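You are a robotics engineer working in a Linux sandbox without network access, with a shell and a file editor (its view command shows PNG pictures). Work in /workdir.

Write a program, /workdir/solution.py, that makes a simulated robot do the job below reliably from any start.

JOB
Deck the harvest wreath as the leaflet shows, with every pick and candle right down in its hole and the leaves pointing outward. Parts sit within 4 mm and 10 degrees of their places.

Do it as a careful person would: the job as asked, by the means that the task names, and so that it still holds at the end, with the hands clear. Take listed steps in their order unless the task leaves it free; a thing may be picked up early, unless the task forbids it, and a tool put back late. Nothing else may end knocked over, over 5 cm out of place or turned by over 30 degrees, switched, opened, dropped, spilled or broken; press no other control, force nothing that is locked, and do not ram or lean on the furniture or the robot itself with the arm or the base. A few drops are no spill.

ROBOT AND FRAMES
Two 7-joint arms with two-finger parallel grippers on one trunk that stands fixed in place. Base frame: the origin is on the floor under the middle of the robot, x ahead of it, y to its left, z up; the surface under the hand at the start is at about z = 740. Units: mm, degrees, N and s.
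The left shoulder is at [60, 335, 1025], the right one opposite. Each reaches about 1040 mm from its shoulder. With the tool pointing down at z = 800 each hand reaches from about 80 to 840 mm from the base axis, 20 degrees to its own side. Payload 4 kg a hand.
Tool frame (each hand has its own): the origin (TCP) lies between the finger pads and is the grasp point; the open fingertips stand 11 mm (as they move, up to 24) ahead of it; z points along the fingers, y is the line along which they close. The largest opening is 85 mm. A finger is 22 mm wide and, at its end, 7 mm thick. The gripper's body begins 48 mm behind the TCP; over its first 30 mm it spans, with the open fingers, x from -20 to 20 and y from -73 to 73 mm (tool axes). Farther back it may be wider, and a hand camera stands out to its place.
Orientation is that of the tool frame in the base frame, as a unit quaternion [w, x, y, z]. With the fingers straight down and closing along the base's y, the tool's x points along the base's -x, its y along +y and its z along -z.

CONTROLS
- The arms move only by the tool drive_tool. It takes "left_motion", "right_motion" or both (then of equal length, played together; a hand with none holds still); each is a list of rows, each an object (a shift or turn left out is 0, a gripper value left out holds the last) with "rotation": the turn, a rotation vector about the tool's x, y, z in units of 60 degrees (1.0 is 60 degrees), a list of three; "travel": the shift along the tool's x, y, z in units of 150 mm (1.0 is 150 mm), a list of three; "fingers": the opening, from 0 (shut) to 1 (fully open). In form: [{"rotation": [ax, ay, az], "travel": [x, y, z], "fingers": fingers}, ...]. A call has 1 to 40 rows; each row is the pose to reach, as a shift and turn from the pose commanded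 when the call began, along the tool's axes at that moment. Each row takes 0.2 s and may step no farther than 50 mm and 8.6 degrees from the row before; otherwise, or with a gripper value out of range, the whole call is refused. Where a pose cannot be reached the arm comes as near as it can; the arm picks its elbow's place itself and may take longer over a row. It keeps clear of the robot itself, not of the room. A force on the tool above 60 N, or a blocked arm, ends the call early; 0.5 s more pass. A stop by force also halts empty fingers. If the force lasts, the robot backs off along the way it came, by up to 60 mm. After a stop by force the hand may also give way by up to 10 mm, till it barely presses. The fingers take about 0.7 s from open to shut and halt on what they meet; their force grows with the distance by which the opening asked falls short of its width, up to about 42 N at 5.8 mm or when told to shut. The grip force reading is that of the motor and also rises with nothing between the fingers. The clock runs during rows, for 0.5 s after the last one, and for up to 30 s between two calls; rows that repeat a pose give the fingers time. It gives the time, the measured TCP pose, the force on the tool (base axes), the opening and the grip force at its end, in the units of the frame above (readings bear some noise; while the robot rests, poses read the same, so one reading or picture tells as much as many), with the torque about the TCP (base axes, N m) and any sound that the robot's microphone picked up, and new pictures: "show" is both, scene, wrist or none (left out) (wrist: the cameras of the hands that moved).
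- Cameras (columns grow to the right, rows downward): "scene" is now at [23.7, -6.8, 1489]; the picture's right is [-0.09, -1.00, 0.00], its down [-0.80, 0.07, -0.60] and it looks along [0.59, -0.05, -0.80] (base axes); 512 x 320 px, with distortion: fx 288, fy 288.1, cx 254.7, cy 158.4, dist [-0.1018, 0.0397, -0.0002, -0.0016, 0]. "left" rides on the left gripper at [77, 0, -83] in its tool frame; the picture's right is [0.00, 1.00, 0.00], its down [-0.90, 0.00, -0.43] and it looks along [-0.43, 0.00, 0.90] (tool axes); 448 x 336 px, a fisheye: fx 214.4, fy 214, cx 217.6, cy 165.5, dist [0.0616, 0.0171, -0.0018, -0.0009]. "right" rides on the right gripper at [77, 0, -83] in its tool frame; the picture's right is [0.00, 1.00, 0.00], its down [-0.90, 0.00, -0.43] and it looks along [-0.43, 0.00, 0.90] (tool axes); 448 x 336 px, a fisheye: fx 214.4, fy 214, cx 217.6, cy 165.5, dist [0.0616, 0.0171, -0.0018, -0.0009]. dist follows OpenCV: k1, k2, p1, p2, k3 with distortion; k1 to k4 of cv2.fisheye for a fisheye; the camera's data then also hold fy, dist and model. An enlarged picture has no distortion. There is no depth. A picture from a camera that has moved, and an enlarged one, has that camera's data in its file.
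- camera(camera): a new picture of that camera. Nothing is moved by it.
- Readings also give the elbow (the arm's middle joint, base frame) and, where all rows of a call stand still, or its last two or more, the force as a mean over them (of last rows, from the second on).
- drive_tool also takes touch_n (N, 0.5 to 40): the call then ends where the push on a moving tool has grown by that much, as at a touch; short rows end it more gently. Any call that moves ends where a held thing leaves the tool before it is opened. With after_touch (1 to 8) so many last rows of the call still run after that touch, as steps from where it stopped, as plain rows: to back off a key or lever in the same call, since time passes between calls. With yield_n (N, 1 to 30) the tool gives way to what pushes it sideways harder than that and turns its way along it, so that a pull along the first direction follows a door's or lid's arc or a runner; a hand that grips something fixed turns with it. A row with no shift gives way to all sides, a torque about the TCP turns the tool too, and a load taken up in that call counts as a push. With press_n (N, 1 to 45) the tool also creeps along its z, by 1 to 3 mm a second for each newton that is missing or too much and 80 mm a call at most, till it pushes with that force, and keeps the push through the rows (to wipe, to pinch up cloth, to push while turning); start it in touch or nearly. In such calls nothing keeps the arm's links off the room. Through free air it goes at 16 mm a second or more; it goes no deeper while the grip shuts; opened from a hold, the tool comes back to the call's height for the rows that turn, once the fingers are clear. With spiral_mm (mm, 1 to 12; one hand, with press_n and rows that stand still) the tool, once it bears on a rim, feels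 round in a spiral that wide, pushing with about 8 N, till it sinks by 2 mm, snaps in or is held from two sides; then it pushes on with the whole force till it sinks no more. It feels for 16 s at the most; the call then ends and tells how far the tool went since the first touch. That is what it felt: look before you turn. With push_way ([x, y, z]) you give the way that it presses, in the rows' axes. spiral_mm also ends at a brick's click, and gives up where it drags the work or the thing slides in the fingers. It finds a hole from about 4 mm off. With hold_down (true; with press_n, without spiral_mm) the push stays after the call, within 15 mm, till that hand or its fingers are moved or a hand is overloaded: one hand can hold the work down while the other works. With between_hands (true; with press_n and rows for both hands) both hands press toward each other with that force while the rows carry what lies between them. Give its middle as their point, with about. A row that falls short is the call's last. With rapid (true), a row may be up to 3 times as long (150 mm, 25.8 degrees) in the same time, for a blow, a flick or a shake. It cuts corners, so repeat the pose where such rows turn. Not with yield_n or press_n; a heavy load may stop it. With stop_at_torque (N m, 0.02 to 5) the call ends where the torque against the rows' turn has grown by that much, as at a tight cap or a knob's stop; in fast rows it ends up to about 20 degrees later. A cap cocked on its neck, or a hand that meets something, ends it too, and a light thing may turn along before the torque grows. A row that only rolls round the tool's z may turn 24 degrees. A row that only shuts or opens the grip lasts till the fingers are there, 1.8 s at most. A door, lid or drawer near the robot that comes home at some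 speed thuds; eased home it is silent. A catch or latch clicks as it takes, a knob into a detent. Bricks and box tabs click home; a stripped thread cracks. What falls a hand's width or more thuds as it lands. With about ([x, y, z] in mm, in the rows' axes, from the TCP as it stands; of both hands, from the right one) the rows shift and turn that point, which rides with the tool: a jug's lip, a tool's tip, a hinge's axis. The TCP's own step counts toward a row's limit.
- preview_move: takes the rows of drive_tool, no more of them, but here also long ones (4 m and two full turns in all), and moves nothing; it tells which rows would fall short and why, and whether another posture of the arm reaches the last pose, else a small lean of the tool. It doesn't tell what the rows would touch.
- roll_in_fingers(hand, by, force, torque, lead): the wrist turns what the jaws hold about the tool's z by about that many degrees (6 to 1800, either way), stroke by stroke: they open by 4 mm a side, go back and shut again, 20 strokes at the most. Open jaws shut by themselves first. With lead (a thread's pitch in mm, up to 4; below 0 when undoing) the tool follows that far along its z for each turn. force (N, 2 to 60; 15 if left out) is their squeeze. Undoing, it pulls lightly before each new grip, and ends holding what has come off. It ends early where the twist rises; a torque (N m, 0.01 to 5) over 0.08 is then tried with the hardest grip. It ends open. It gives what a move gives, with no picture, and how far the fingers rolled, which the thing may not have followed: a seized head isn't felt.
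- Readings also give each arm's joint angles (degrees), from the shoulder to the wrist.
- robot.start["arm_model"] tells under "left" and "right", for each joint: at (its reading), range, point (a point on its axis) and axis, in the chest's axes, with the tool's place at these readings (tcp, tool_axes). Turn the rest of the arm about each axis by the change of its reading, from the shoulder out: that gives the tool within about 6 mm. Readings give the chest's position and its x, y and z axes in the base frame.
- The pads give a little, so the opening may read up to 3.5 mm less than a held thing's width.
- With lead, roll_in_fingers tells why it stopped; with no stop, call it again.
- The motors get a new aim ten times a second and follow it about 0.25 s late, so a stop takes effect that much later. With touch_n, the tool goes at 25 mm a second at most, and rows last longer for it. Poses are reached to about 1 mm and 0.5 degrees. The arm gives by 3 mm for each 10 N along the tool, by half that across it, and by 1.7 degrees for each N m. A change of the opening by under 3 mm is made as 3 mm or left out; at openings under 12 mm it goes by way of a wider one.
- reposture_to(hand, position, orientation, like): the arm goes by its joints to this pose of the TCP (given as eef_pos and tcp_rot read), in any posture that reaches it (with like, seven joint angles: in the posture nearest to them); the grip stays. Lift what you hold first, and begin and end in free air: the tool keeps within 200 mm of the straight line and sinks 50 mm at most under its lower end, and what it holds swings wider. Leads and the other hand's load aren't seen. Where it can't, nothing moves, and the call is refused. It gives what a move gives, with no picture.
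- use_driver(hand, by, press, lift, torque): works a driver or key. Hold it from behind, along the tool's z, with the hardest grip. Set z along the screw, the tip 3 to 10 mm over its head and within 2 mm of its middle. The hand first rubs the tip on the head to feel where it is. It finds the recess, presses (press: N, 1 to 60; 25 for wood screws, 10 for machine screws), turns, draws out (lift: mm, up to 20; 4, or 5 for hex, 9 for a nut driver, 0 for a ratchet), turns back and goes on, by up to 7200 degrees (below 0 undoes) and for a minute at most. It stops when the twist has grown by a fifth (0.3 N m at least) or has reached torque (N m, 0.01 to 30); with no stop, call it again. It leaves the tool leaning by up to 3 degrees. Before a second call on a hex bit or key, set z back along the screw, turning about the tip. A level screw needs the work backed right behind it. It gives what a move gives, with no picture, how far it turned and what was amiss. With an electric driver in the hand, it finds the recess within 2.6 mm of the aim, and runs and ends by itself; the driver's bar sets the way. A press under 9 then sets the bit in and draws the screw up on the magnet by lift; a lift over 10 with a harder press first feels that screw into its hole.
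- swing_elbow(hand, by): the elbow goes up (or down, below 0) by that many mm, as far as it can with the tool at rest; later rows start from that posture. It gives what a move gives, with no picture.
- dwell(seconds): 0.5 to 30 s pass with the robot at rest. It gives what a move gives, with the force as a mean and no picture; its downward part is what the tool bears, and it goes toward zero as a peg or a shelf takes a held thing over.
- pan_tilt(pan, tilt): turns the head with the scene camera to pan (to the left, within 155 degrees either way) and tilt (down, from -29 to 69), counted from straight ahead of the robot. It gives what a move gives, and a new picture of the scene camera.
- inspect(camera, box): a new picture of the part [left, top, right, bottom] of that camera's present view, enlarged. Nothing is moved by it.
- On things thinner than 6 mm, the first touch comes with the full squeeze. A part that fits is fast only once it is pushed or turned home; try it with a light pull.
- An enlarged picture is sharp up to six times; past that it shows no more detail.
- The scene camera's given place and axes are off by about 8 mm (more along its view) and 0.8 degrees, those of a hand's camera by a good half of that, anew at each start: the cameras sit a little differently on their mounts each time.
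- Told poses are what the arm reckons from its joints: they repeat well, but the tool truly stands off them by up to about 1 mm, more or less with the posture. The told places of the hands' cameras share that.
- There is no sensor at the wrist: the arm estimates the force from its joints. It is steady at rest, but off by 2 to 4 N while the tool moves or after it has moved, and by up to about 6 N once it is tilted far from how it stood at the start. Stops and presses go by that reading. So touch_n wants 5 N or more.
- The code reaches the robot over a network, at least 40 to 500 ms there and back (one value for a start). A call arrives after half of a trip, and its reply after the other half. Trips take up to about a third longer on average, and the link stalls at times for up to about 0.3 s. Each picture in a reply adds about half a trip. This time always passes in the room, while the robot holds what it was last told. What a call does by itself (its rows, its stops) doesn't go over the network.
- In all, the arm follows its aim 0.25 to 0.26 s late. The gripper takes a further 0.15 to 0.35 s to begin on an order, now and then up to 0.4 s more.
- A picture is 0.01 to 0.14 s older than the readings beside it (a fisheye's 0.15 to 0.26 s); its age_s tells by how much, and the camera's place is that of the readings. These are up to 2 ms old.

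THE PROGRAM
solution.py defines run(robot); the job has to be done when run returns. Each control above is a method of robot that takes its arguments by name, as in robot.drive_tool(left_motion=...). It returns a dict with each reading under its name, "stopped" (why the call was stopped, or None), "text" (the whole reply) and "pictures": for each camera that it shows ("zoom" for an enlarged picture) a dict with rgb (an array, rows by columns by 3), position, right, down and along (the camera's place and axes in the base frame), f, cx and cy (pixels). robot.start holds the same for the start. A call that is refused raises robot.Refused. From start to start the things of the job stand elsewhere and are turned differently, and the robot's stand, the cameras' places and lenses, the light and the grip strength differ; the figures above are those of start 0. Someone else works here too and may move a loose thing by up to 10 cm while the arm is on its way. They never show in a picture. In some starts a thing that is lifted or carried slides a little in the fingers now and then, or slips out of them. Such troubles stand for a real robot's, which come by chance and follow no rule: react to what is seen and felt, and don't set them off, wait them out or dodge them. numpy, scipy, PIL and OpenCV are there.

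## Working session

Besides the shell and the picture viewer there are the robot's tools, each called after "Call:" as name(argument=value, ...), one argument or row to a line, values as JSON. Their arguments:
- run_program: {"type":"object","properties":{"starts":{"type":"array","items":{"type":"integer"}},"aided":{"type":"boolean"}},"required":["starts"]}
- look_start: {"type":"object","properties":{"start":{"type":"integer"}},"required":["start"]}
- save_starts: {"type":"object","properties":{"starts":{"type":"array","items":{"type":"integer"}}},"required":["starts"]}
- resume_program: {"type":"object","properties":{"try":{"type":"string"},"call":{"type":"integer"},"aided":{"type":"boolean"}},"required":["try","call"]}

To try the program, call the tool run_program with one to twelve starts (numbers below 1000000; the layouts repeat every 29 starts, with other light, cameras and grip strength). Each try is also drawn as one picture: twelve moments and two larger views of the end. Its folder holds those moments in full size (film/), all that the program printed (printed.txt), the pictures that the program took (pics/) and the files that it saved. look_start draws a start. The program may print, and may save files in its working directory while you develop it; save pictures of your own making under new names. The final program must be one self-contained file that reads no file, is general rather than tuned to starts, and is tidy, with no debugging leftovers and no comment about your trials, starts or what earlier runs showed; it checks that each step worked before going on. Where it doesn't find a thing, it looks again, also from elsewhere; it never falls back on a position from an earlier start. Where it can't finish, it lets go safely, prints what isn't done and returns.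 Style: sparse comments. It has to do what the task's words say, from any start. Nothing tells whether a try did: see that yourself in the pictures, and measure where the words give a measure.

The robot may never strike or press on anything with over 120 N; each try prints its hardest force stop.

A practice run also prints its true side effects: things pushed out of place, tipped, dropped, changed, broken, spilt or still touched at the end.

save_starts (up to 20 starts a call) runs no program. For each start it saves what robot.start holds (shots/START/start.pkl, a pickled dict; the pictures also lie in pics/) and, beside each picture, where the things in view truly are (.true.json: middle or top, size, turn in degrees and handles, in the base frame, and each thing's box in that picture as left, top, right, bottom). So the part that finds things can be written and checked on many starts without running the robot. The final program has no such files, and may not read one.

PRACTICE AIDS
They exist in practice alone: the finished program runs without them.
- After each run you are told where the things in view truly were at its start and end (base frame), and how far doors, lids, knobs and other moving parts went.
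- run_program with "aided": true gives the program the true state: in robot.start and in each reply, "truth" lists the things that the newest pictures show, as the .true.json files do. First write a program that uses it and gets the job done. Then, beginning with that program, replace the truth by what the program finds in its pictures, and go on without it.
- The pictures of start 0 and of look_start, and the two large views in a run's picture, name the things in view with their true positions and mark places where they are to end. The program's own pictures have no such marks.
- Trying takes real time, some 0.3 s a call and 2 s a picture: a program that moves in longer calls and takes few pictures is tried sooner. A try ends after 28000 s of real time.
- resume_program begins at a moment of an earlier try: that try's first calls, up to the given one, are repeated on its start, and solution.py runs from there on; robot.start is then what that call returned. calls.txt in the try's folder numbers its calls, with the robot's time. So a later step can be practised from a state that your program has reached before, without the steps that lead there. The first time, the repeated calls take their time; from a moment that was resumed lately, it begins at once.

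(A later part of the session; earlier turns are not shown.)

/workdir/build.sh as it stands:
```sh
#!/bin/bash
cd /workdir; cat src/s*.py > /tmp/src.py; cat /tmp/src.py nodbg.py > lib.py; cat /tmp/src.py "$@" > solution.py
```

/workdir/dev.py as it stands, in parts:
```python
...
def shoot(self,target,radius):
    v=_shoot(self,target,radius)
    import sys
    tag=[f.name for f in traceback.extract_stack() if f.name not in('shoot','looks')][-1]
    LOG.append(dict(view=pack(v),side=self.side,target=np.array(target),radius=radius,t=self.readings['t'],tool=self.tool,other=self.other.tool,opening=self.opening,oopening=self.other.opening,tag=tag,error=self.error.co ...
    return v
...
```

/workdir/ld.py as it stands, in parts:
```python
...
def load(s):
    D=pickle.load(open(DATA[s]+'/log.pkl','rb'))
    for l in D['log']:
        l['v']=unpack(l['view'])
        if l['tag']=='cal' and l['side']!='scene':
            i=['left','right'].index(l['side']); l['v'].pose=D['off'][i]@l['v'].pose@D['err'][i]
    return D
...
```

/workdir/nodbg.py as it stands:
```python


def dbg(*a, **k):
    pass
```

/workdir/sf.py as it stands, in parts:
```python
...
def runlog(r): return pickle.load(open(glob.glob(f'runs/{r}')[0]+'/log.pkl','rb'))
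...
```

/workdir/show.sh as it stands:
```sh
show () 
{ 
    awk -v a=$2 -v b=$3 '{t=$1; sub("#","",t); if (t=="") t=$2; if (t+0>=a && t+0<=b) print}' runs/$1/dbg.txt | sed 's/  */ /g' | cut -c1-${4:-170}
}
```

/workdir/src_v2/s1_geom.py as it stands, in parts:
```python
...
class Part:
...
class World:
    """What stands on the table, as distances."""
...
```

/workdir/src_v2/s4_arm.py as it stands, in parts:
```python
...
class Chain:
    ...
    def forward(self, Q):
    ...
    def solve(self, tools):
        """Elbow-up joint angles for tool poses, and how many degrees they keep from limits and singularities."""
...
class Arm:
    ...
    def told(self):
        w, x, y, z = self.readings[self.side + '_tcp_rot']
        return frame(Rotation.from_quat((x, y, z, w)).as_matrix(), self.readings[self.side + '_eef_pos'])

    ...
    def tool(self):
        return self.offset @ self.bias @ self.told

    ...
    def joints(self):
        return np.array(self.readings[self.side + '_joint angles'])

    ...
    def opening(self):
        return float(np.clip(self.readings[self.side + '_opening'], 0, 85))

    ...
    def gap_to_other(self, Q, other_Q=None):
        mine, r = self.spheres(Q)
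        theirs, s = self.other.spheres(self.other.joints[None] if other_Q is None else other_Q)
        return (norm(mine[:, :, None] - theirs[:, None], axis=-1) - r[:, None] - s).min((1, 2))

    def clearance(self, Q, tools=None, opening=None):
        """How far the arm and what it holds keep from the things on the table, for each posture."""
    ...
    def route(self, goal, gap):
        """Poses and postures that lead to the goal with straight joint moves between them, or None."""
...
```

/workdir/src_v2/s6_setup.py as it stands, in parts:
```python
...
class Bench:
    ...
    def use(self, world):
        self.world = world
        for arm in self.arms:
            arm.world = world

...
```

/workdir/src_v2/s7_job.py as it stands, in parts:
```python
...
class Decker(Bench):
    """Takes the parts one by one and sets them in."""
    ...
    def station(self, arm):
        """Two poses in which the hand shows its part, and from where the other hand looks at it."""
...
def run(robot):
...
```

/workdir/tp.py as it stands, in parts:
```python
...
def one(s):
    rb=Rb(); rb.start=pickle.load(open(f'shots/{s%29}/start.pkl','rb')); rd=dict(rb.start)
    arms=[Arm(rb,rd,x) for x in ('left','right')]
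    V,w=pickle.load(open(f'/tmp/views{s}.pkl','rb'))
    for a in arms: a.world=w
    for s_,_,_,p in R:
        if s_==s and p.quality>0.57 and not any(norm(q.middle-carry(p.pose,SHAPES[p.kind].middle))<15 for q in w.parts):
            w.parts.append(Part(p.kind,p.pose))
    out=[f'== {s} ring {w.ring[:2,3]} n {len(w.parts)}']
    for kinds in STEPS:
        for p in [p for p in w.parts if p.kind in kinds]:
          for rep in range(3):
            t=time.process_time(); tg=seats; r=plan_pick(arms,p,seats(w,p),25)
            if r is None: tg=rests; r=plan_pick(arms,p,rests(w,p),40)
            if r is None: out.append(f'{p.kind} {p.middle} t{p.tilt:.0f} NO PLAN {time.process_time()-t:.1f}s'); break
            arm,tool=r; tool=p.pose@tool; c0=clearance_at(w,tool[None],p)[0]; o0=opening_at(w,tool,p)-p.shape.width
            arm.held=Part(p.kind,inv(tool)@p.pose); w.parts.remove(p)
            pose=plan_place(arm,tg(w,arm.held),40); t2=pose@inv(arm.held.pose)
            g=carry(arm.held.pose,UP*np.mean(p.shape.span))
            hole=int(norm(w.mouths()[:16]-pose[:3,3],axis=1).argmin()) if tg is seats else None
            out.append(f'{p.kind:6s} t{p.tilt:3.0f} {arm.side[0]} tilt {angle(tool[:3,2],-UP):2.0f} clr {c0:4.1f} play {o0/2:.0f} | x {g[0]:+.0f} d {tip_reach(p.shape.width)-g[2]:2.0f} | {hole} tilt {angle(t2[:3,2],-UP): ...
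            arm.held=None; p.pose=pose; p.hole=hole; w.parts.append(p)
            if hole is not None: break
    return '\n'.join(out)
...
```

```bash
cd /workdir; export OMP_NUM_THREADS=1; cat > off.py <<'E'
from sf import *
np.set_printoptions(precision=1,suppress=True,linewidth=200)
class Rb: pass
def offline(run,v=None):
    """Decker with the run's first world; arms posed as at view v"""
    s=int(run.split('start')[1]); L=runlog(run)
    rb=Rb(); rb.start=pickle.load(open(f'shots/{s%29}/start.pkl','rb')); d=Decker(rb)
    w0=L['w0']; w=World(w0['ring']); w.board=w0['board']; w.leaflet=w0['leaflet']; w.leaflet_width=215; w.parts=[Part(k,p) for k,p in w0['parts']]; d.use(w)
    if v is not None:
        e=L['log'][v]
        for a in d.arms: put(a,e['tool'] if a.side==e['side'] else e['other'],e['opening'] if a.side==e['side'] else e['oopening'])
    return d,L
def put(a,T,opening=None,Q=None):
    x,y,z,w=Rotation.from_matrix(T[:3,:3]).as_quat(); r=a.readings
    r[a.side+'_tcp_rot']=[w,x,y,z]; r[a.side+'_eef_pos']=T[:3,3]; r[a.side+'_joint angles']=a.chain.solve(T[None])[0][0] if Q is None else Q
    if opening is not None: r[a.side+'_opening']=opening
E
python - <<'E'
from off import *
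d,L=offline('014_start60',34); l,r=d.arms
tools,post=d.station(r); put(r,tools[0],36)
print('left at',l.tool[:3,3],l.joints,'post',post[:3,3],post[:3,2])
for pose,Q in l.route(post,8):
    path=np.linspace(l.joints,Q,12); T=l.chain.forward(path)[0]
    print(Q); print(np.c_[T[:,:3,3],T[:,:3,2]*100,l.clearance(path),l.gap_to_other(path)]); put(l,pose,Q=Q)
E
```

```text
left at [603.4  87.4 871.3] [  6.4  52.4 -39.   67.8  33.   69.2 -52.2] post [353.1 135.5 849.1] [ 0.  -0.9 -0.4]
[-38.9  21.2 -27.8 128.4 -60.2  68.2 113.4]
[[ 603.3   87.4  871.3    2.2   -0.1 -100.    32.    72.2]
 [ 561.7  109.4  873.4   -9.    -5.2  -99.5   32.    54.1]
 [ 519.9  126.9  879.3  -19.3  -11.6  -97.4   32.    38. ]
 [ 479.3  139.6  889.   -28.1  -19.5  -94.    32.    28.9]
 [ 441.7  147.2  901.9  -34.9  -28.6  -89.3   32.    14.1]
 [ 408.5  150.1  917.6  -39.1  -38.7  -83.5   32.     8.6]
 [ 381.1  149.   935.5  -40.4  -49.5  -76.9   32.    15.8]
 [ 360.6  145.2  954.8  -38.5  -60.4  -69.7   32.    29.1]
 [ 347.8  140.   974.6  -33.2  -70.7  -62.4   32.    31.7]
 [ 342.6  135.4  994.2  -24.6  -79.8  -55.1   32.    31.7]
 [ 344.8  133.3 1012.6  -12.9  -86.7  -48.1   32.    37.4]
 [ 353.2  135.5 1029.     1.3  -90.8  -41.8   32.    49.6]]
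[-54.3  70.2 -54.5 132.3 -36.8  18.9 113.6]
[[ 353.2  135.5 1029.     1.3  -90.8  -41.8   32.    49.6]
 [ 352.5  140.7 1002.9   -0.7  -90.   -43.6   32.    39.4]
 [ 350.5  144.9  978.7   -2.6  -89.3  -44.9   32.    34.5]
 [ 347.9  148.   956.4   -4.2  -88.8  -45.9   32.    34.1]
 [ 345.1  149.9  936.    -5.5  -88.4  -46.4   32.    36.9]
 [ 342.6  150.7  917.6   -6.4  -88.2  -46.6   32.    41.4]
 [ 340.7  150.4  901.2   -6.8  -88.3  -46.5   32.    46.6]
 [ 339.9  149.   886.7   -6.6  -88.5  -46.2   32.    49.5]
 [ 340.5  146.6  874.3   -5.7  -88.9  -45.5   32.    51.3]
 [ 342.8  143.4  863.8   -4.1  -89.4  -44.6   32.    52.1]
 [ 347.   139.6  855.4   -1.8  -90.1  -43.4   32.    51.4]
 [ 353.2  135.5  849.     1.3  -90.8  -41.8   32.    47.7]]
```

```bash
cd /workdir; cat > solution.py <<'E'
def run(robot):
    print(robot.start['text'][:1500])
E
```

```text
(no output)
```

Call:
resume_program(
  try="014_start60",
  call=142,
)

```text
start 60: the program ran to its end; ended at 292 s after 0 calls; force stops 0; side effects: wreath gourd is still touched; wreath board is still touched; picture: runs/015_start60/film.png
truly, at the start (base frame, mm): vine wreath ring middle [605.0, -15.0, 762.0], turned -90.0 degrees; beeswax candle middle [645.0, 260.0, 792.0], turned -90.0 degrees; red leaf pick middle [444.0, 243.0, 749.0], turned -131.0 degrees; orange pumpkin pick middle [439.0, 135.0, 766.0], turned -156.0 degrees; pine cone pick middle [640.0, 175.0, 783.0], turned -90.0 degrees; beeswax candle middle [710.0, 260.0, 792.0], turned -90.0 degrees; yellow leaf pick middle [561.0, 262.0, 772.0], turned 173.0 degrees; white pumpkin pick middle [549.0, 194.0, 776.0], turned -30.0 degrees; pine cone pick middle [710.0, 175.0, 783.0], turned -90.0 degrees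; beeswax candle middle [645.0, -290.0, 792.0], turned -90.0 degrees; red leaf pick middle [430.0, -351.0, 745.0], turned -107.0 degrees; orange pumpkin pick middle [458.0, -243.0, 766.0], turned -126.0 degrees; pine cone pick middle [640.0, -205.0, 783.0], turned -90.0 degrees; beeswax candle middle [710.0, -290.0, 792.0], turned -90.0 degrees; yellow leaf pick middle [570.0, -308.0, 779.0], turned -180.0 degrees; white pumpkin pick middle [585.0, -186.0, 777.0], turned -115.0 degrees
truly, at the end (base frame, mm): vine wreath ring middle [605.0, -15.0, 762.0], turned -90.0 degrees; beeswax candle middle [645.0, 260.0, 792.0], turned -90.0 degrees; red leaf pick middle [444.0, 243.0, 749.0], turned -131.0 degrees; orange pumpkin pick middle [503.0, -15.0, 783.0], turned -76.0 degrees; pine cone pick middle [640.0, 175.0, 783.0], turned -90.0 degrees; beeswax candle middle [710.0, 260.0, 792.0], turned -90.0 degrees; yellow leaf pick middle [561.0, 265.0, 763.0], turned 173.0 degrees; white pumpkin pick middle [605.0, 87.0, 783.0], turned 53.0 degrees; pine cone pick middle [710.0, 175.0, 783.0], turned -90.0 degrees; beeswax candle middle [645.0, -290.0, 792.0], turned -90.0 degrees; red leaf pick middle [430.0, -351.0, 745.0], turned -107.0 degrees; orange pumpkin pick middle [390.0, -1.0, 861.0], turned -40.0 degrees; pine cone pick middle [640.0, -205.0, 783.0], turned -90.0 degrees; beeswax candle middle [710.0, -290.0, 792.0], turned -90.0 degrees; yellow leaf pick middle [570.0, -308.0, 779.0], turned -180.0 degrees; white pumpkin pick middle [585.0, -186.0, 776.0], turned -115.0 degrees
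t: 291.9
left_eef_pos: [479.9, 134.0, 787.3]
left_tcp_rot: [0.327, 0.864, -0.383, -0.001]
left_contact_force: [11.7, -6.0, 7.0]
left_ft_torque: [-0.05, 0.0, -0.69]
left_opening: 50.7
left_grasp_force: 0.1
left_joint angles: [-18.2, 56.7, -34.3, 95.1, -10.7, 47.3, 50.3]
left_elbow: [390.1, 445.1, 1258.9]
right_eef_pos: [390.0, -0.4, 879.3]
right_tcp_rot: [-0.002, 0.708, 0.706, 0.001]
right_contact_force: [-2.8, 0.1, 1.3]
right_ft_torque: [0.18, -0.18, 0.08]
right_opening: 36.7
right_grasp_force: 33.4
right_joint angles: [37.8, 32.1, -10.4, 96.6, 6.8, 51.9, 39.1]
right_elbow: [239.0, -198.0, 1382.0]
left joints allow a turn about the tool's z of: [190.0, -270.0]
chest position: [0.0, -0.2, 1024.9]
chest axes: [[1.0, 0.0, 0.0], [0.0, 1.0, 0.0002], [0.0, -0.0002, 1.0]]
head pan, tilt: [-2.7, 53.6]
```

```bash
cd /workdir; export OMP_NUM_THREADS=1; ./build.sh dev.py; source show.sh; show 014_start60 176 260 200 | grep -v confirm | cut -c1-120; python - <<'E'
from off import *
d,L=offline('014_start60',34); l,r=d.arms
tools,post=d.station(r); put(r,tools[0],36)
Q=l.chain.solve(post[None])[0][0]
path=np.linspace(l.joints,Q,9); T=l.chain.forward(path)[0]
print(np.c_[T[:,:3,3],T[:,:3,2]*100,l.clearance(path),l.gap_to_other(path)])
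print(l.clearance(np.array([[-18.2, 56.7, -34.3, 95.1, -10.7, 47.3, 50.3]])))
for v in range(28,36): e=L['log'][v]; print(v,e['t'],e['side'],e['tag'],e['tool'][:3,3],e['other'][:3,3])
E
```

```text
 183 c 16 v24 f1 measure [0.93 0.98 0.99] [-0.17 0.13 0.65] 0.59
# 192 c 16 v24 f4 reposture left True [ 44. 42. 12. 75. -10. 65. -39.] [ 16. 49. -43. 73. 32. 71. -69.]
# 197 c 16 v25 f4 rims [ 5 6 7 8 9 10 11] [ 5 6 7 8 9 10 11] 0.16
# 197 c 16 v26 f5 own 0.94 0.31 0.10 [ 0.15 -0.04 0.25]
# 203 c 17 v26 f5 insert 8 -0.63 [ 0.3 -0.41] [0.9 0.9 1.3]
 209 c 17 v27 f6 PICK white [549.44 194.49 783.09] 4.24 left 4.24 [5.65] direct
# 223 c 17 v28 f7 grip 36.70 [ 3.1 -0.1 0.7] [-0.22 -0.08 -0.13]
# 233 c 17 v29 f7 reposture left True [ 6. 61. -82. 95. 61. 81. 84.] [ 16. 41. -47. 96. 34. 59. 106.]
 236 c 18 v31 f7 measure [0.9 1. 0.95] [-0.88 -0.02 0.66] 1.04
# 247 c 18 v32 f10 rims [12 13 14 15] [ 7 11 12 13 14 15] 0.37
# 247 c 18 v33 f11 own 0.77 0.13 0.09 [0.12 0.02 0.07]
# 254 c 18 v33 f11 insert 12 -0.73 [0.09 0.01] [0.3 0.1 0.8]
 260 c 19 v34 f12 PICK orange [ 458.07 -243.11 771.63] 0.00 right 10.00 [23.28] direct
[[ 603.3   87.4  871.3    2.2   -0.1 -100.    32.    72.2]
 [ 557.4   98.6  828.   -13.   -14.6  -98.1   30.1   67.6]
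 [ 511.7  103.9  803.3  -24.1  -30.7  -92.1   12.8   55.4]
 [ 471.5  105.2  794.6  -29.9  -46.9  -83.1    9.3   29.8]
 [ 439.1  105.5  797.8  -30.1  -61.8  -72.6   -9.2   20. ]
 [ 414.2  107.6  808.4  -25.4  -74.1  -62.2   -5.4   14.1]
 [ 394.3  113.4  822.3  -17.4  -82.9  -53.1    9.2   15.9]
 [ 375.4  123.2  836.3   -7.9  -88.3  -46.2   16.1   27.8]
 [ 353.2  135.5  849.     1.3  -90.8  -41.8   32.    47.7]]
[-13.4]
28 228.7 right measure [ 386.2 -142.   836.2] [389.5   0.6 878.6]
29 236.5 right measure [ 386.2 -142.   836.2] [390.2   0.1 879.2]
30 236.5 left own_sight [390.2   0.1 879.2] [ 386.2 -142.   836.2]
31 247.4 left insert [603.4  87.4 894.2] [ 386.2 -142.   836.2]
32 247.4 left own_sight [603.4  87.4 894.2] [ 386.2 -142.   836.2]
33 259.8 left confirm [603.3  87.4 871.2] [ 386.2 -142.   836.2]
34 274.0 right confirm [ 443.5 -243.9  853. ] [603.4  87.4 871.3]
35 318.6 right examine [394.3 -72.9 904.3] [467.3 189.2 836.4]
```

```bash
cd /workdir; ls; wc -l src/*.py; cat build.sh; cat dev.py
```

```text
build.sh
cal0.py
cal0_keep.pkl
cal_start0.pkl
colours0.pkl
dev.py
e1.py
e2.py
e3.py
e4.py
ed.py
fits.pkl
gv.py
ld.py
lib.py
lib0.py
montage.py
nodbg.py
off.py
pics
runs
sf.py
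shots
show.sh
showlog.py
sm.py
solution.py
src
src_v1
src_v2
start0
t.py
t2.py
t3.py
t4.py
tab.py
tp.py
v
  408 src/s1_geom.py
  228 src/s2_ring.py
  236 src/s3_parts.py
  310 src/s4_arm.py
  153 src/s5_plan.py
  177 src/s6_setup.py
  298 src/s7_job.py
 1810 total
#!/bin/bash
cd /workdir; cat src/s*.py > /tmp/src.py; cat /tmp/src.py nodbg.py > lib.py; cat /tmp/src.py "$@" > solution.py

# ---- dev only
import pickle, time, traceback
np.set_printoptions(precision=2,suppress=True,linewidth=220)
LOG=[]; FITS=[]; OUT=open('dbg.txt','w'); STATE={}
def pack(v):
    return dict(jpg=cv2.imencode('.jpg',np.clip(v.rgb,0,255).astype(np.uint8),[1,97,cv2.IMWRITE_JPEG_SAMPLING_FACTOR,cv2.IMWRITE_JPEG_SAMPLING_FACTOR_444])[1],f=v.f,centre=v.centre,pose=v.pose.copy(),open=cv2.imencode('.png',v.open)[1])
HELD=[]
def dbg(*a,view=None,quiet=False,held=None):
    t=STATE['d'].arms[0].readings['t']
    if t>STATE.get('tmax',2200): STATE['tmax']=1e9; raise SystemError('dev time limit')
    if held is not None: HELD.append(dict(tag=a[0],t=t,kind=held[0].held.kind,side=held[0].side,tool=held[0].tool,prior=held[1].copy(),pose=held[2].copy(),truth=STATE.get('truth'),f=len(FITS)))
    if view is not None:
        s,pose,sunk=view; kind=[k for k in SHAPES if SHAPES[k] is s.shape][0]
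        FITS.append(dict(view=pack(s.view),pose=pose,sunk=sunk,kind=kind,t=t,tag=a[0] if a else 'measure',slack=s.slack,grain=s.grain))
    if a:
        f=lambda x: ('%.2f'%x if isinstance(x,(float,np.floating)) else str(np.array(x)) if isinstance(x,list) else str(x))
        OUT.write(('#' if quiet else '')+'%5.0f c%3.0f v%d f%d '%(t,time.process_time(),len(LOG),len(FITS))+' '.join(map(f,a))+'\n'); OUT.flush()
_shoot=Arm.shoot
def shoot(self,target,radius):
    v=_shoot(self,target,radius)
    import sys
    tag=[f.name for f in traceback.extract_stack() if f.name not in('shoot','looks')][-1]
    LOG.append(dict(view=pack(v),side=self.side,target=np.array(target),radius=radius,t=self.readings['t'],tool=self.tool,other=self.other.tool,opening=self.opening,oopening=self.other.opening,tag=tag,error=self.error.copy()))
    return v
Arm.shoot=shoot
_init=Bench.__init__
def init(self,robot):
    STATE['d']=self; _init(self,robot)
    class R:
        def __getattr__(s,n): return getattr(robot,n)
        def inspect(s,**k):
            r=robot.inspect(**k); STATE['truth']=r.get('truth'); return r
    for a in self.arms: a.robot=R()
    self.robot=R()
Bench.__init__=init
_tinit=Trouble.__init__
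def tinit(self,*a): _tinit(self,*a); dbg('TROUBLE',*a)
Trouble.__init__=tinit
_call=Arm.call
def call(self,control,**k):
    def c(**k):
        r=control(**k)
        if r['stopped'] or 'reach' in r['text']: dbg('  stop',self.side,(r['stopped'] or '')[:90],'REACH' if 'reach' in r['text'] else '',self.tool[:3,3],quiet='touch_n' in k)
        return r
    return _call(self,c,**k)
Arm.call=call
_add=Bench.add
def add(self,p):
    r=_add(self,p)
    if p is not None and (not r or self.arms[0].readings['t']>STATE.get('surveyed',1e9)): dbg('add',r,p.kind,p.middle,p.tilt,p.quality,p.evidence)
    return r
Bench.add=add
_su=Bench.set_up
def set_up(self):
    _su(self); STATE['surveyed']=self.arms[0].readings['t']; w=self.world
    dbg('set up',w.ring[:3,3],heading(w.ring),len(w.parts),*[a.bias[:3,3] for a in self.arms],*[a.offset[:3,3] for a in self.arms])
    STATE['w0']=dict(ring=w.ring,board=w.board,leaflet=w.leaflet,parts=[(p.kind,p.pose) for p in w.parts])
Bench.set_up=set_up
_run=run
def run(robot):
    try:
        try: _run(robot)
        except SystemError as e: print(e); return
        d=STATE['d']
        if 1:
            v=d.overview(carry(d.world.leaflet@spin(1,30.),np.array([0,0,150.])),260); cv2.imwrite('leaflet.jpg',np.clip(v.rgb,0,255).astype(np.uint8)[...,::-1])
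            STATE['final']=[]
            for off,r in (((0,0,0),500),((0,-110,0),90),((0,110,0),90),((100,0,0),90),((-100,0,0),90)):
                d.overview(d.world.ring[:3,3]+off,r); STATE['final'].append(STATE.get('truth'))
            v=d.overview(d.world.ring[:3,3],230); cv2.imwrite('end.jpg',np.clip(v.rgb,0,255).astype(np.uint8)[...,::-1])
    finally:
        w=STATE['d'].world; dbg('END')
        pickle.dump(dict(log=LOG,fits=FITS,held=HELD,final=STATE.get('final'),w0=STATE.get('w0'),ring=w.ring,parts=[(p.kind,p.pose,p.hole) for p in w.parts]),open('log.pkl','wb'))
```

```bash
cd /workdir; cat src/s4_arm.py
```

```text
# ---------------------------------------------------------------- arms

class Trouble(Exception):
    """A step did not work out; the caller looks again and goes on."""


class Refusal(Trouble):
    """The robot did not take a call."""


class Slip(Trouble):
    """A part has left its place between the fingers."""


class Chain:
    """An arm's kinematics."""
    REST = np.array([-10.0, 25, -45, 85, 15, 80, 0])

    def __init__(self, start, side):
        model = start['arm_model'][side]
        chest = frame(np.array(start['chest axes']).T, start['chest position'])
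        self.zero, self.limits = np.array(model['at']), np.array(model['range'])
        self.points = carry(chest, np.array(model['point']))
        self.axes = unit(model['axis']) @ chest[:3, :3].T
        self.tool = chest @ frame(np.array(model['tool_axes']).T, model['tcp'])
        self.cross = np.array([np.cross(np.eye(3), axis) for axis in self.axes])

    def forward(self, Q):
        R, t = np.eye(3), np.zeros((len(Q), 3))
        joints, axes = np.empty((2, len(Q), 7, 3))
        for i, a in enumerate(np.radians(Q - self.zero).T[..., None, None]):
            joints[:, i], axes[:, i] = R @ self.points[i] + t, R @ self.axes[i]
            R = R @ (np.eye(3) + np.sin(a) * self.cross[i] + (1 - np.cos(a)) * self.cross[i] @ self.cross[i])
            t = joints[:, i] - R @ self.points[i]
        return frame(R, t) @ self.tool, joints, axes

    def solve(self, tools):
        """Elbow-up joint angles for tool poses, and how many degrees they keep from limits and singularities."""
        Q = np.tile(self.REST, (len(tools), 1))
        lo, hi = self.limits.T
        for i in range(45):
            T, joints, axes = self.forward(Q)
            lean = unit(np.cross(T[:, :3, 2], tools[:, :3, 2])) * np.radians(angle(T[:, :3, 2], tools[:, :3, 2]))[:, None]
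            error = np.c_[(tools[:, :3, 3] - T[:, :3, 3]) / 300, lean]
            J = np.concatenate([np.cross(axes, T[:, None, :3, 3] - joints) / 300, axes], 2).swapaxes(1, 2)
            pushed = np.maximum(Q - hi + 25, 0) + np.minimum(Q - lo - 25, 0)
            ease = np.radians(((self.REST - Q) * (0.2, 0.2, 0.2, 0, 0.06, 0, 0) - pushed * (0.4, 0.4, 0.4, 0, 0.4, 0.6, 0)) * (i < 37))
            wanted = error - (J @ ease[..., None])[..., 0]
            step = ease + (J.swapaxes(1, 2) @ np.linalg.solve(J @ J.swapaxes(1, 2) + 2e-3 * np.eye(6), wanted[..., None]))[..., 0]
            step *= np.minimum(1, 0.3 / np.maximum(np.abs(step).max(1, keepdims=True), 1e-9))
            Q[:, :6] = np.clip(Q + np.degrees(step), lo, hi)[:, :6]
        T, _, axes = self.forward(Q)
        roll = np.arctan2((np.cross(T[:, :3, 0], tools[:, :3, 0]) * axes[:, 6]).sum(1), (T[:, :3, 0] * tools[:, :3, 0]).sum(1))
        Q[:, 6] = wrap(Q[:, 6] + np.degrees(roll))
        room = np.minimum(Q - lo, hi - Q) - (0, 0, 0, 3, 0, 0, 8)
        room = np.minimum(room.min(1), Q[:, 5] - 8)
        return Q, np.where(norm(error, axis=1) < 0.005, room, -99)

    def stretch(self, position, direction):
        """The wrist's distance from the shoulder for such tool poses, as a share of the arm's length."""
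        shoulder, elbow, wrist = self.points[[1, 3, 5]]
        back = norm(self.tool[:3, 3] - wrist)
        return norm(position - back * direction - shoulder, axis=-1) / (norm(elbow - shoulder) + norm(wrist - elbow))

    def balls(self, Q):
        """Points along the upper arm and forearm, whose radius is about 55 mm."""
        joints = self.forward(Q)[1]
        s = np.linspace(0, 1, 7)[:, None]
        return np.concatenate([joints[:, a, None] * (1 - s) + joints[:, b, None] * s for a, b in ((2, 3), (3, 5))], 1)


class Arm:
    def __init__(self, robot, readings, side):
        self.robot, self.readings, self.side = robot, readings, side
        self.sign = 1 if side == 'left' else -1
        self.chain = Chain(robot.start, side)
        self.lens = robot.start['pictures'][side]
        self.offset, self.error, self.bias = np.eye(4), np.eye(4), np.eye(4)
        self.told_mount = inv(self.tool) @ camera_pose(self.lens)
        self.told_pairs, self.dead_ends = [], []
        self.home = frame(turn((0, 180, 0)), (330, self.sign * 480, 1080)) @ spin(2, 90.0)
        self.world = self.other = None
        self.held, self.held_at = None, 0.0
        self.settled = True

    @property
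    def told(self):
        w, x, y, z = self.readings[self.side + '_tcp_rot']
        return frame(Rotation.from_quat((x, y, z, w)).as_matrix(), self.readings[self.side + '_eef_pos'])

    @property
    def tool(self):
        return self.offset @ self.bias @ self.told

    @property
    def mount(self):
        return self.told_mount @ self.error

    @property
    def joints(self):
        return np.array(self.readings[self.side + '_joint angles'])

    @property
    def opening(self):
        return float(np.clip(self.readings[self.side + '_opening'], 0, 85))

    def find_bias(self):
        """Splits the told gap from tool to camera into the mount and a constant shift of the tool's reading."""
        A = np.concatenate([np.c_[tool[:3, :3], np.eye(3)] for tool, _ in self.told_pairs] + [0.2 * np.eye(6)[3:]])
        b = np.concatenate([eye - tool[:3, 3] for tool, eye in self.told_pairs] + [np.zeros(3)])
        x = np.linalg.lstsq(A, b, rcond=None)[0]
        self.told_mount[:3, 3], self.bias = x[:3], shift(x[3:])

    def call(self, control, **arguments):
        try:
            reply = control(**arguments)
        except self.robot.Refused as refusal:
            raise Refusal(f'the {self.side} arm refused a move ({refusal})')
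        self.readings.update(reply)
        self.settled = False
        if self.held and abs(self.opening - self.held_at) > 5:
            self.held_at = self.opening
            raise Slip(f'the {self.held.shape.name} slipped')
        return reply

    def drive(self, tools, opening=None, **options):
        """Drives through these poses, a row each. True if it ran to its end."""
        moves = inv(self.tool) @ tools
        turns = Rotation.from_matrix(moves[:, :3, :3]).as_rotvec(degrees=True)
        rows = [{'travel': (p / 150).tolist(), 'rotation': (r / 60).tolist()} for p, r in zip(moves[:, :3, 3], turns)]
        if opening is not None:
            rows[0]['fingers'] = float(np.clip(opening / 85, 0, 1))
        return not self.call(self.robot.drive_tool, **{self.side + '_motion': rows}, **options)['stopped']

    def slide(self, goal, step=15.0, hold=1, **options):
        move = inv(self.tool) @ goal
        rotation = Rotation.from_matrix(move[:3, :3]).as_rotvec(degrees=True)
        n = int(np.clip(np.ceil(max(norm(move[:3, 3]) / step, norm(rotation) / 6)), 1, 40 - hold))
        s = np.minimum(np.arange(1, n + hold + 1) / n, 1)[:, None]
        return self.drive(self.tool @ frame(turn(rotation * s), move[:3, 3] * s), **options)

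    def sweep(self, goal, posture):
        """Drives along the straight joint move to a posture, easing in and out."""
        ends = np.array([self.joints, posture])
        misses = np.array([self.tool, goal])[:, :3, 3] - self.chain.forward(ends)[0][:, :3, 3]

        def along(s):
            shares = np.c_[1 - s, s]
            return shift(shares @ misses) @ self.chain.forward(shares @ ends)[0]

        s = np.linspace(0, 1, 101)
        tools = along(s)
        steps = np.maximum(norm(np.diff(tools[:, :3, 3], axis=0), axis=1) / 36, rotation_between(tools[1:], tools[:-1]) / 6.5)
        rows = np.r_[0, np.cumsum(np.maximum(steps, np.ptp(ends, axis=0).max() / 800))]
        cuts = np.linspace(0, rows[-1], int(rows[-1] / 19) + 2)
        for a, b in zip(cuts, cuts[1:]):
            n = int(b - a) + 3
            speeds = np.minimum(np.minimum(np.arange(1, n + 1), np.arange(n, 0, -1)), 3)
            if not self.drive(along(np.interp(a + (b - a) * np.cumsum(speeds) / speeds.sum(), rows, s))):
                raise Trouble(f'the {self.side} arm was stopped on its way')

    def take_posture(self, pose, posture):
        """Goes by the joints where the drive fell short or has left the elbow far from its place."""
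        arrived = norm(self.tool[:3, 3] - pose[:3, 3]) < 8 and rotation_between(self.tool, pose) < 4
        path = np.linspace(self.joints, posture, 14)
        elbows = self.chain.forward(path)[1][:, 3]
        if arrived and (norm(elbows[0] - elbows[-1]) < 130 or self.clearance(path).min() < 20):
            return
        dbg('  reposture', self.side, arrived, self.joints.round(), posture.round(), quiet=arrived)
        told = inv(self.offset @ self.bias) @ pose
        x, y, z, w = Rotation.from_matrix(told[:3, :3]).as_quat().tolist()
        try:
            stopped = self.call(self.robot.reposture_to, hand=self.side, position=told[:3, 3].tolist(),
                                orientation=[w, x, y, z], like=posture.tolist())['stopped']
        except Refusal:
            stopped = not arrived
        if stopped:
            raise Trouble(f'the {self.side} arm did not get to its place')

    def fingers(self, opening):
        self.drive(np.array([self.tool] * 5), opening)

    def withdraw(self, distance):
        return self.slide(self.tool @ shift(-distance * UP), step=10.0)

    def spheres(self, Q):
        """The whole arm as coarse spheres: centres for each posture, and radii."""
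        hand = np.array([(0, 28, 0, 36), (0, -28, 0, 36), (0, 42, -55, 44), (0, -42, -55, 44), (0, 0, -110, 58), (72, 0, -95, 34),
                         (45, 0, -160, 58), (0, 0, -210, 55), (0, 0, -260, 55)], float)
        balls = self.chain.balls(Q)
        return np.concatenate([carry(self.chain.forward(Q)[0], hand[:, :3]), balls], 1), np.r_[hand[:, 3], [58] * balls.shape[1]]

    def gap_to_other(self, Q, other_Q=None):
        mine, r = self.spheres(Q)
        theirs, s = self.other.spheres(self.other.joints[None] if other_Q is None else other_Q)
        return (norm(mine[:, :, None] - theirs[:, None], axis=-1) - r[:, None] - s).min((1, 2))

    def clearance(self, Q, tools=None, opening=None):
        """How far the arm and what it holds keep from the things on the table, for each posture."""
        tools = self.chain.forward(Q)[0] if tools is None else tools
        opening = self.opening if opening is None else opening
        room = np.minimum(self.world.hand_clearance(tools, opening, opening), self.world.distance(self.chain.balls(Q)).min(1) - 58)
        if self.held:
            room = np.minimum(room, self.world.distance(carry(tools @ self.held.pose, self.held.shape.surface)).min(1))
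        return room

    def raised(self, tool, height):
        """The pose lifted, and drawn toward the shoulder as far as the arm's length asks for."""
        inward = unit((self.chain.points[1] - tool[:3, 3]) * (1, 1, 0))
        poses = shift(height * UP + np.outer(np.arange(0, 150, 5), inward)) @ tool
        return poses[np.argmax(self.chain.stretch(poses[:, :3, 3], poses[:, :3, 2]) < 0.975)]

    def route(self, goal, gap):
        """Poses and postures that lead to the goal with straight joint moves between them, or None."""
        lifts = (0, 45, 100, 180)
        poses = np.array([self.raised(T, h) if h else T for T in (self.tool, goal) for h in lifts] + [self.home])
        Q, room = self.chain.solve(poses)
        Q[0], room[0] = self.joints, 1
        if room[4] < 0:
            return None
        ends = self.clearance(Q[[0, 4]])
        gap = min(gap, self.gap_to_other(Q[:1])[0] - 3)

        @lru_cache(maxsize=None)
        def free(a, b):
            path = np.linspace(Q[a], Q[b], int(np.abs((Q[b] - Q[a]) * (1, 1, 1, 1, 0.5, 0.5, 0.2)).max() / 1.5) + 3)
            needed = np.minimum(12, np.minimum(ends[0] if a == 0 else 99, ends[1] if b == 4 else 99) - 2.5)
            X = self.chain.forward(path)[0][:, :3, 3]
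            stray = norm(X[:, None] - np.linspace(X[0], X[-1], 20), axis=-1).min(1).max()
            return (stray < 170 and X[:, 2].min() > min(X[0, 2], X[-1, 2]) - 40 and self.gap_to_other(path).min() > gap
                    and self.clearance(path).min() > needed)

        options = sorted(itertools.product(range(4), range(4, 8)), key=lambda o: lifts[o[0]] + lifts[o[1] - 4])
        for middle in ((), (8,)):
            for a, b in options:
                stops = list(dict.fromkeys((0, a, *middle, b, 4)))
                if (room[stops] >= 0).all() and all(free(*leg) for leg in zip(stops, stops[1:])):
                    return [(poses[i], Q[i]) for i in stops[1:]]
        return None

    def travel(self, goal, gap=40.0):
        """A move through free air; the other arm makes way where it has to."""
        if norm(goal[:3, 3] - self.tool[:3, 3]) < 2 and rotation_between(goal, self.tool) < 1:
            return
        stops = self.route(goal, gap)
        if stops is None and gap > 10 and not self.other.held:
            self.other.travel(self.other.home, gap=10)
            stops = self.route(goal, gap)
        self.dead_ends.append((goal, 120))
        if stops is None:
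            raise Trouble(f'the {self.side} arm has no clear way')
        try:
            for pose, posture in stops:
                self.sweep(pose, posture)
                self.take_posture(pose, posture)
        except Slip:
            self.dead_ends.pop()
            raise
        self.dead_ends.pop()

    def shoot(self, target, radius):
        """An enlarged picture of a ball around the target, once both arms are at rest."""
        if not (self.settled and self.other.settled):
            self.call(self.robot.dwell, seconds=0.5)
            self.settled = self.other.settled = True
        lens = self.lens
        x = carry(inv(self.tool @ self.mount), target)
        off = np.radians(angle(x, UP))
        middle = unit(x[:2]) * lens['f'] * off * (1 + lens['dist'][0] * off ** 2) + (lens['cx'], lens['cy'])
        half = max(lens['f'] * np.arctan(radius / norm(x)), 37)
        size = np.array(lens['rgb'].shape[1::-1])
        middle = np.clip(middle, 20, size - 20)
        box = np.r_[np.maximum(middle - half, 0), np.minimum(middle + half, size)]
        picture = self.robot.inspect(camera=self.side, box=np.round(box).astype(int).tolist())['pictures']['zoom']
        self.told_pairs.append((self.told, np.array(picture['position'])))
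        view = View.of(picture, self.offset @ camera_pose(picture) @ self.error)
        for arm in (self, self.other):
            view.hide_hand(arm.tool, arm.opening)
        return view

    def looks(self, target, radius, distance, count, twist=0.0):
        """Pictures of the target from well separated directions; twist also varies the camera's roll."""
        sights = np.concatenate([[-UP]] + [circle(n) * np.sin(a) - UP * np.cos(a) for n, a in ((8, 0.3), (12, 0.56))])
        cameras = (frame(p=target - sights * distance) @ pointing(sights))[:, None] @ spin(2, np.arange(0, 360, 30.0))
        tools = cameras.reshape(-1, 4, 4) @ spin(0, -13.0) @ inv(self.mount)
        sights = np.repeat(sights, 12, 0)
        Q, room = self.chain.solve(tools)
        usable, taken = room > 4, []
        while len(taken) < count and usable.any():
            cost = (np.abs(Q - self.joints) * (1, 1, 1, 1, 1, 1, 0.6)).max(1) / 12 + np.maximum(15 - room, 0) / 4
            if taken:
                cost -= np.min([np.minimum(angle(sights, sights[i]), 45) + twist * np.minimum(np.abs(Q[:, 6] - Q[i, 6]), 90)
                                for i in taken], 0)
            else:
                cost -= angle(sights, -UP) / 4
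            i = np.argmin(np.where(usable, cost, np.inf))
            usable[i] = False
            if self.clearance(Q[i:i + 1])[0] < 20:
                continue
            try:
                self.travel(tools[i])
            except Slip:
                raise
            except Trouble:
                usable &= rotation_between(tools, tools[i]) > 35
                continue
            taken.append(i)
            yield self.shoot(target, radius)
```

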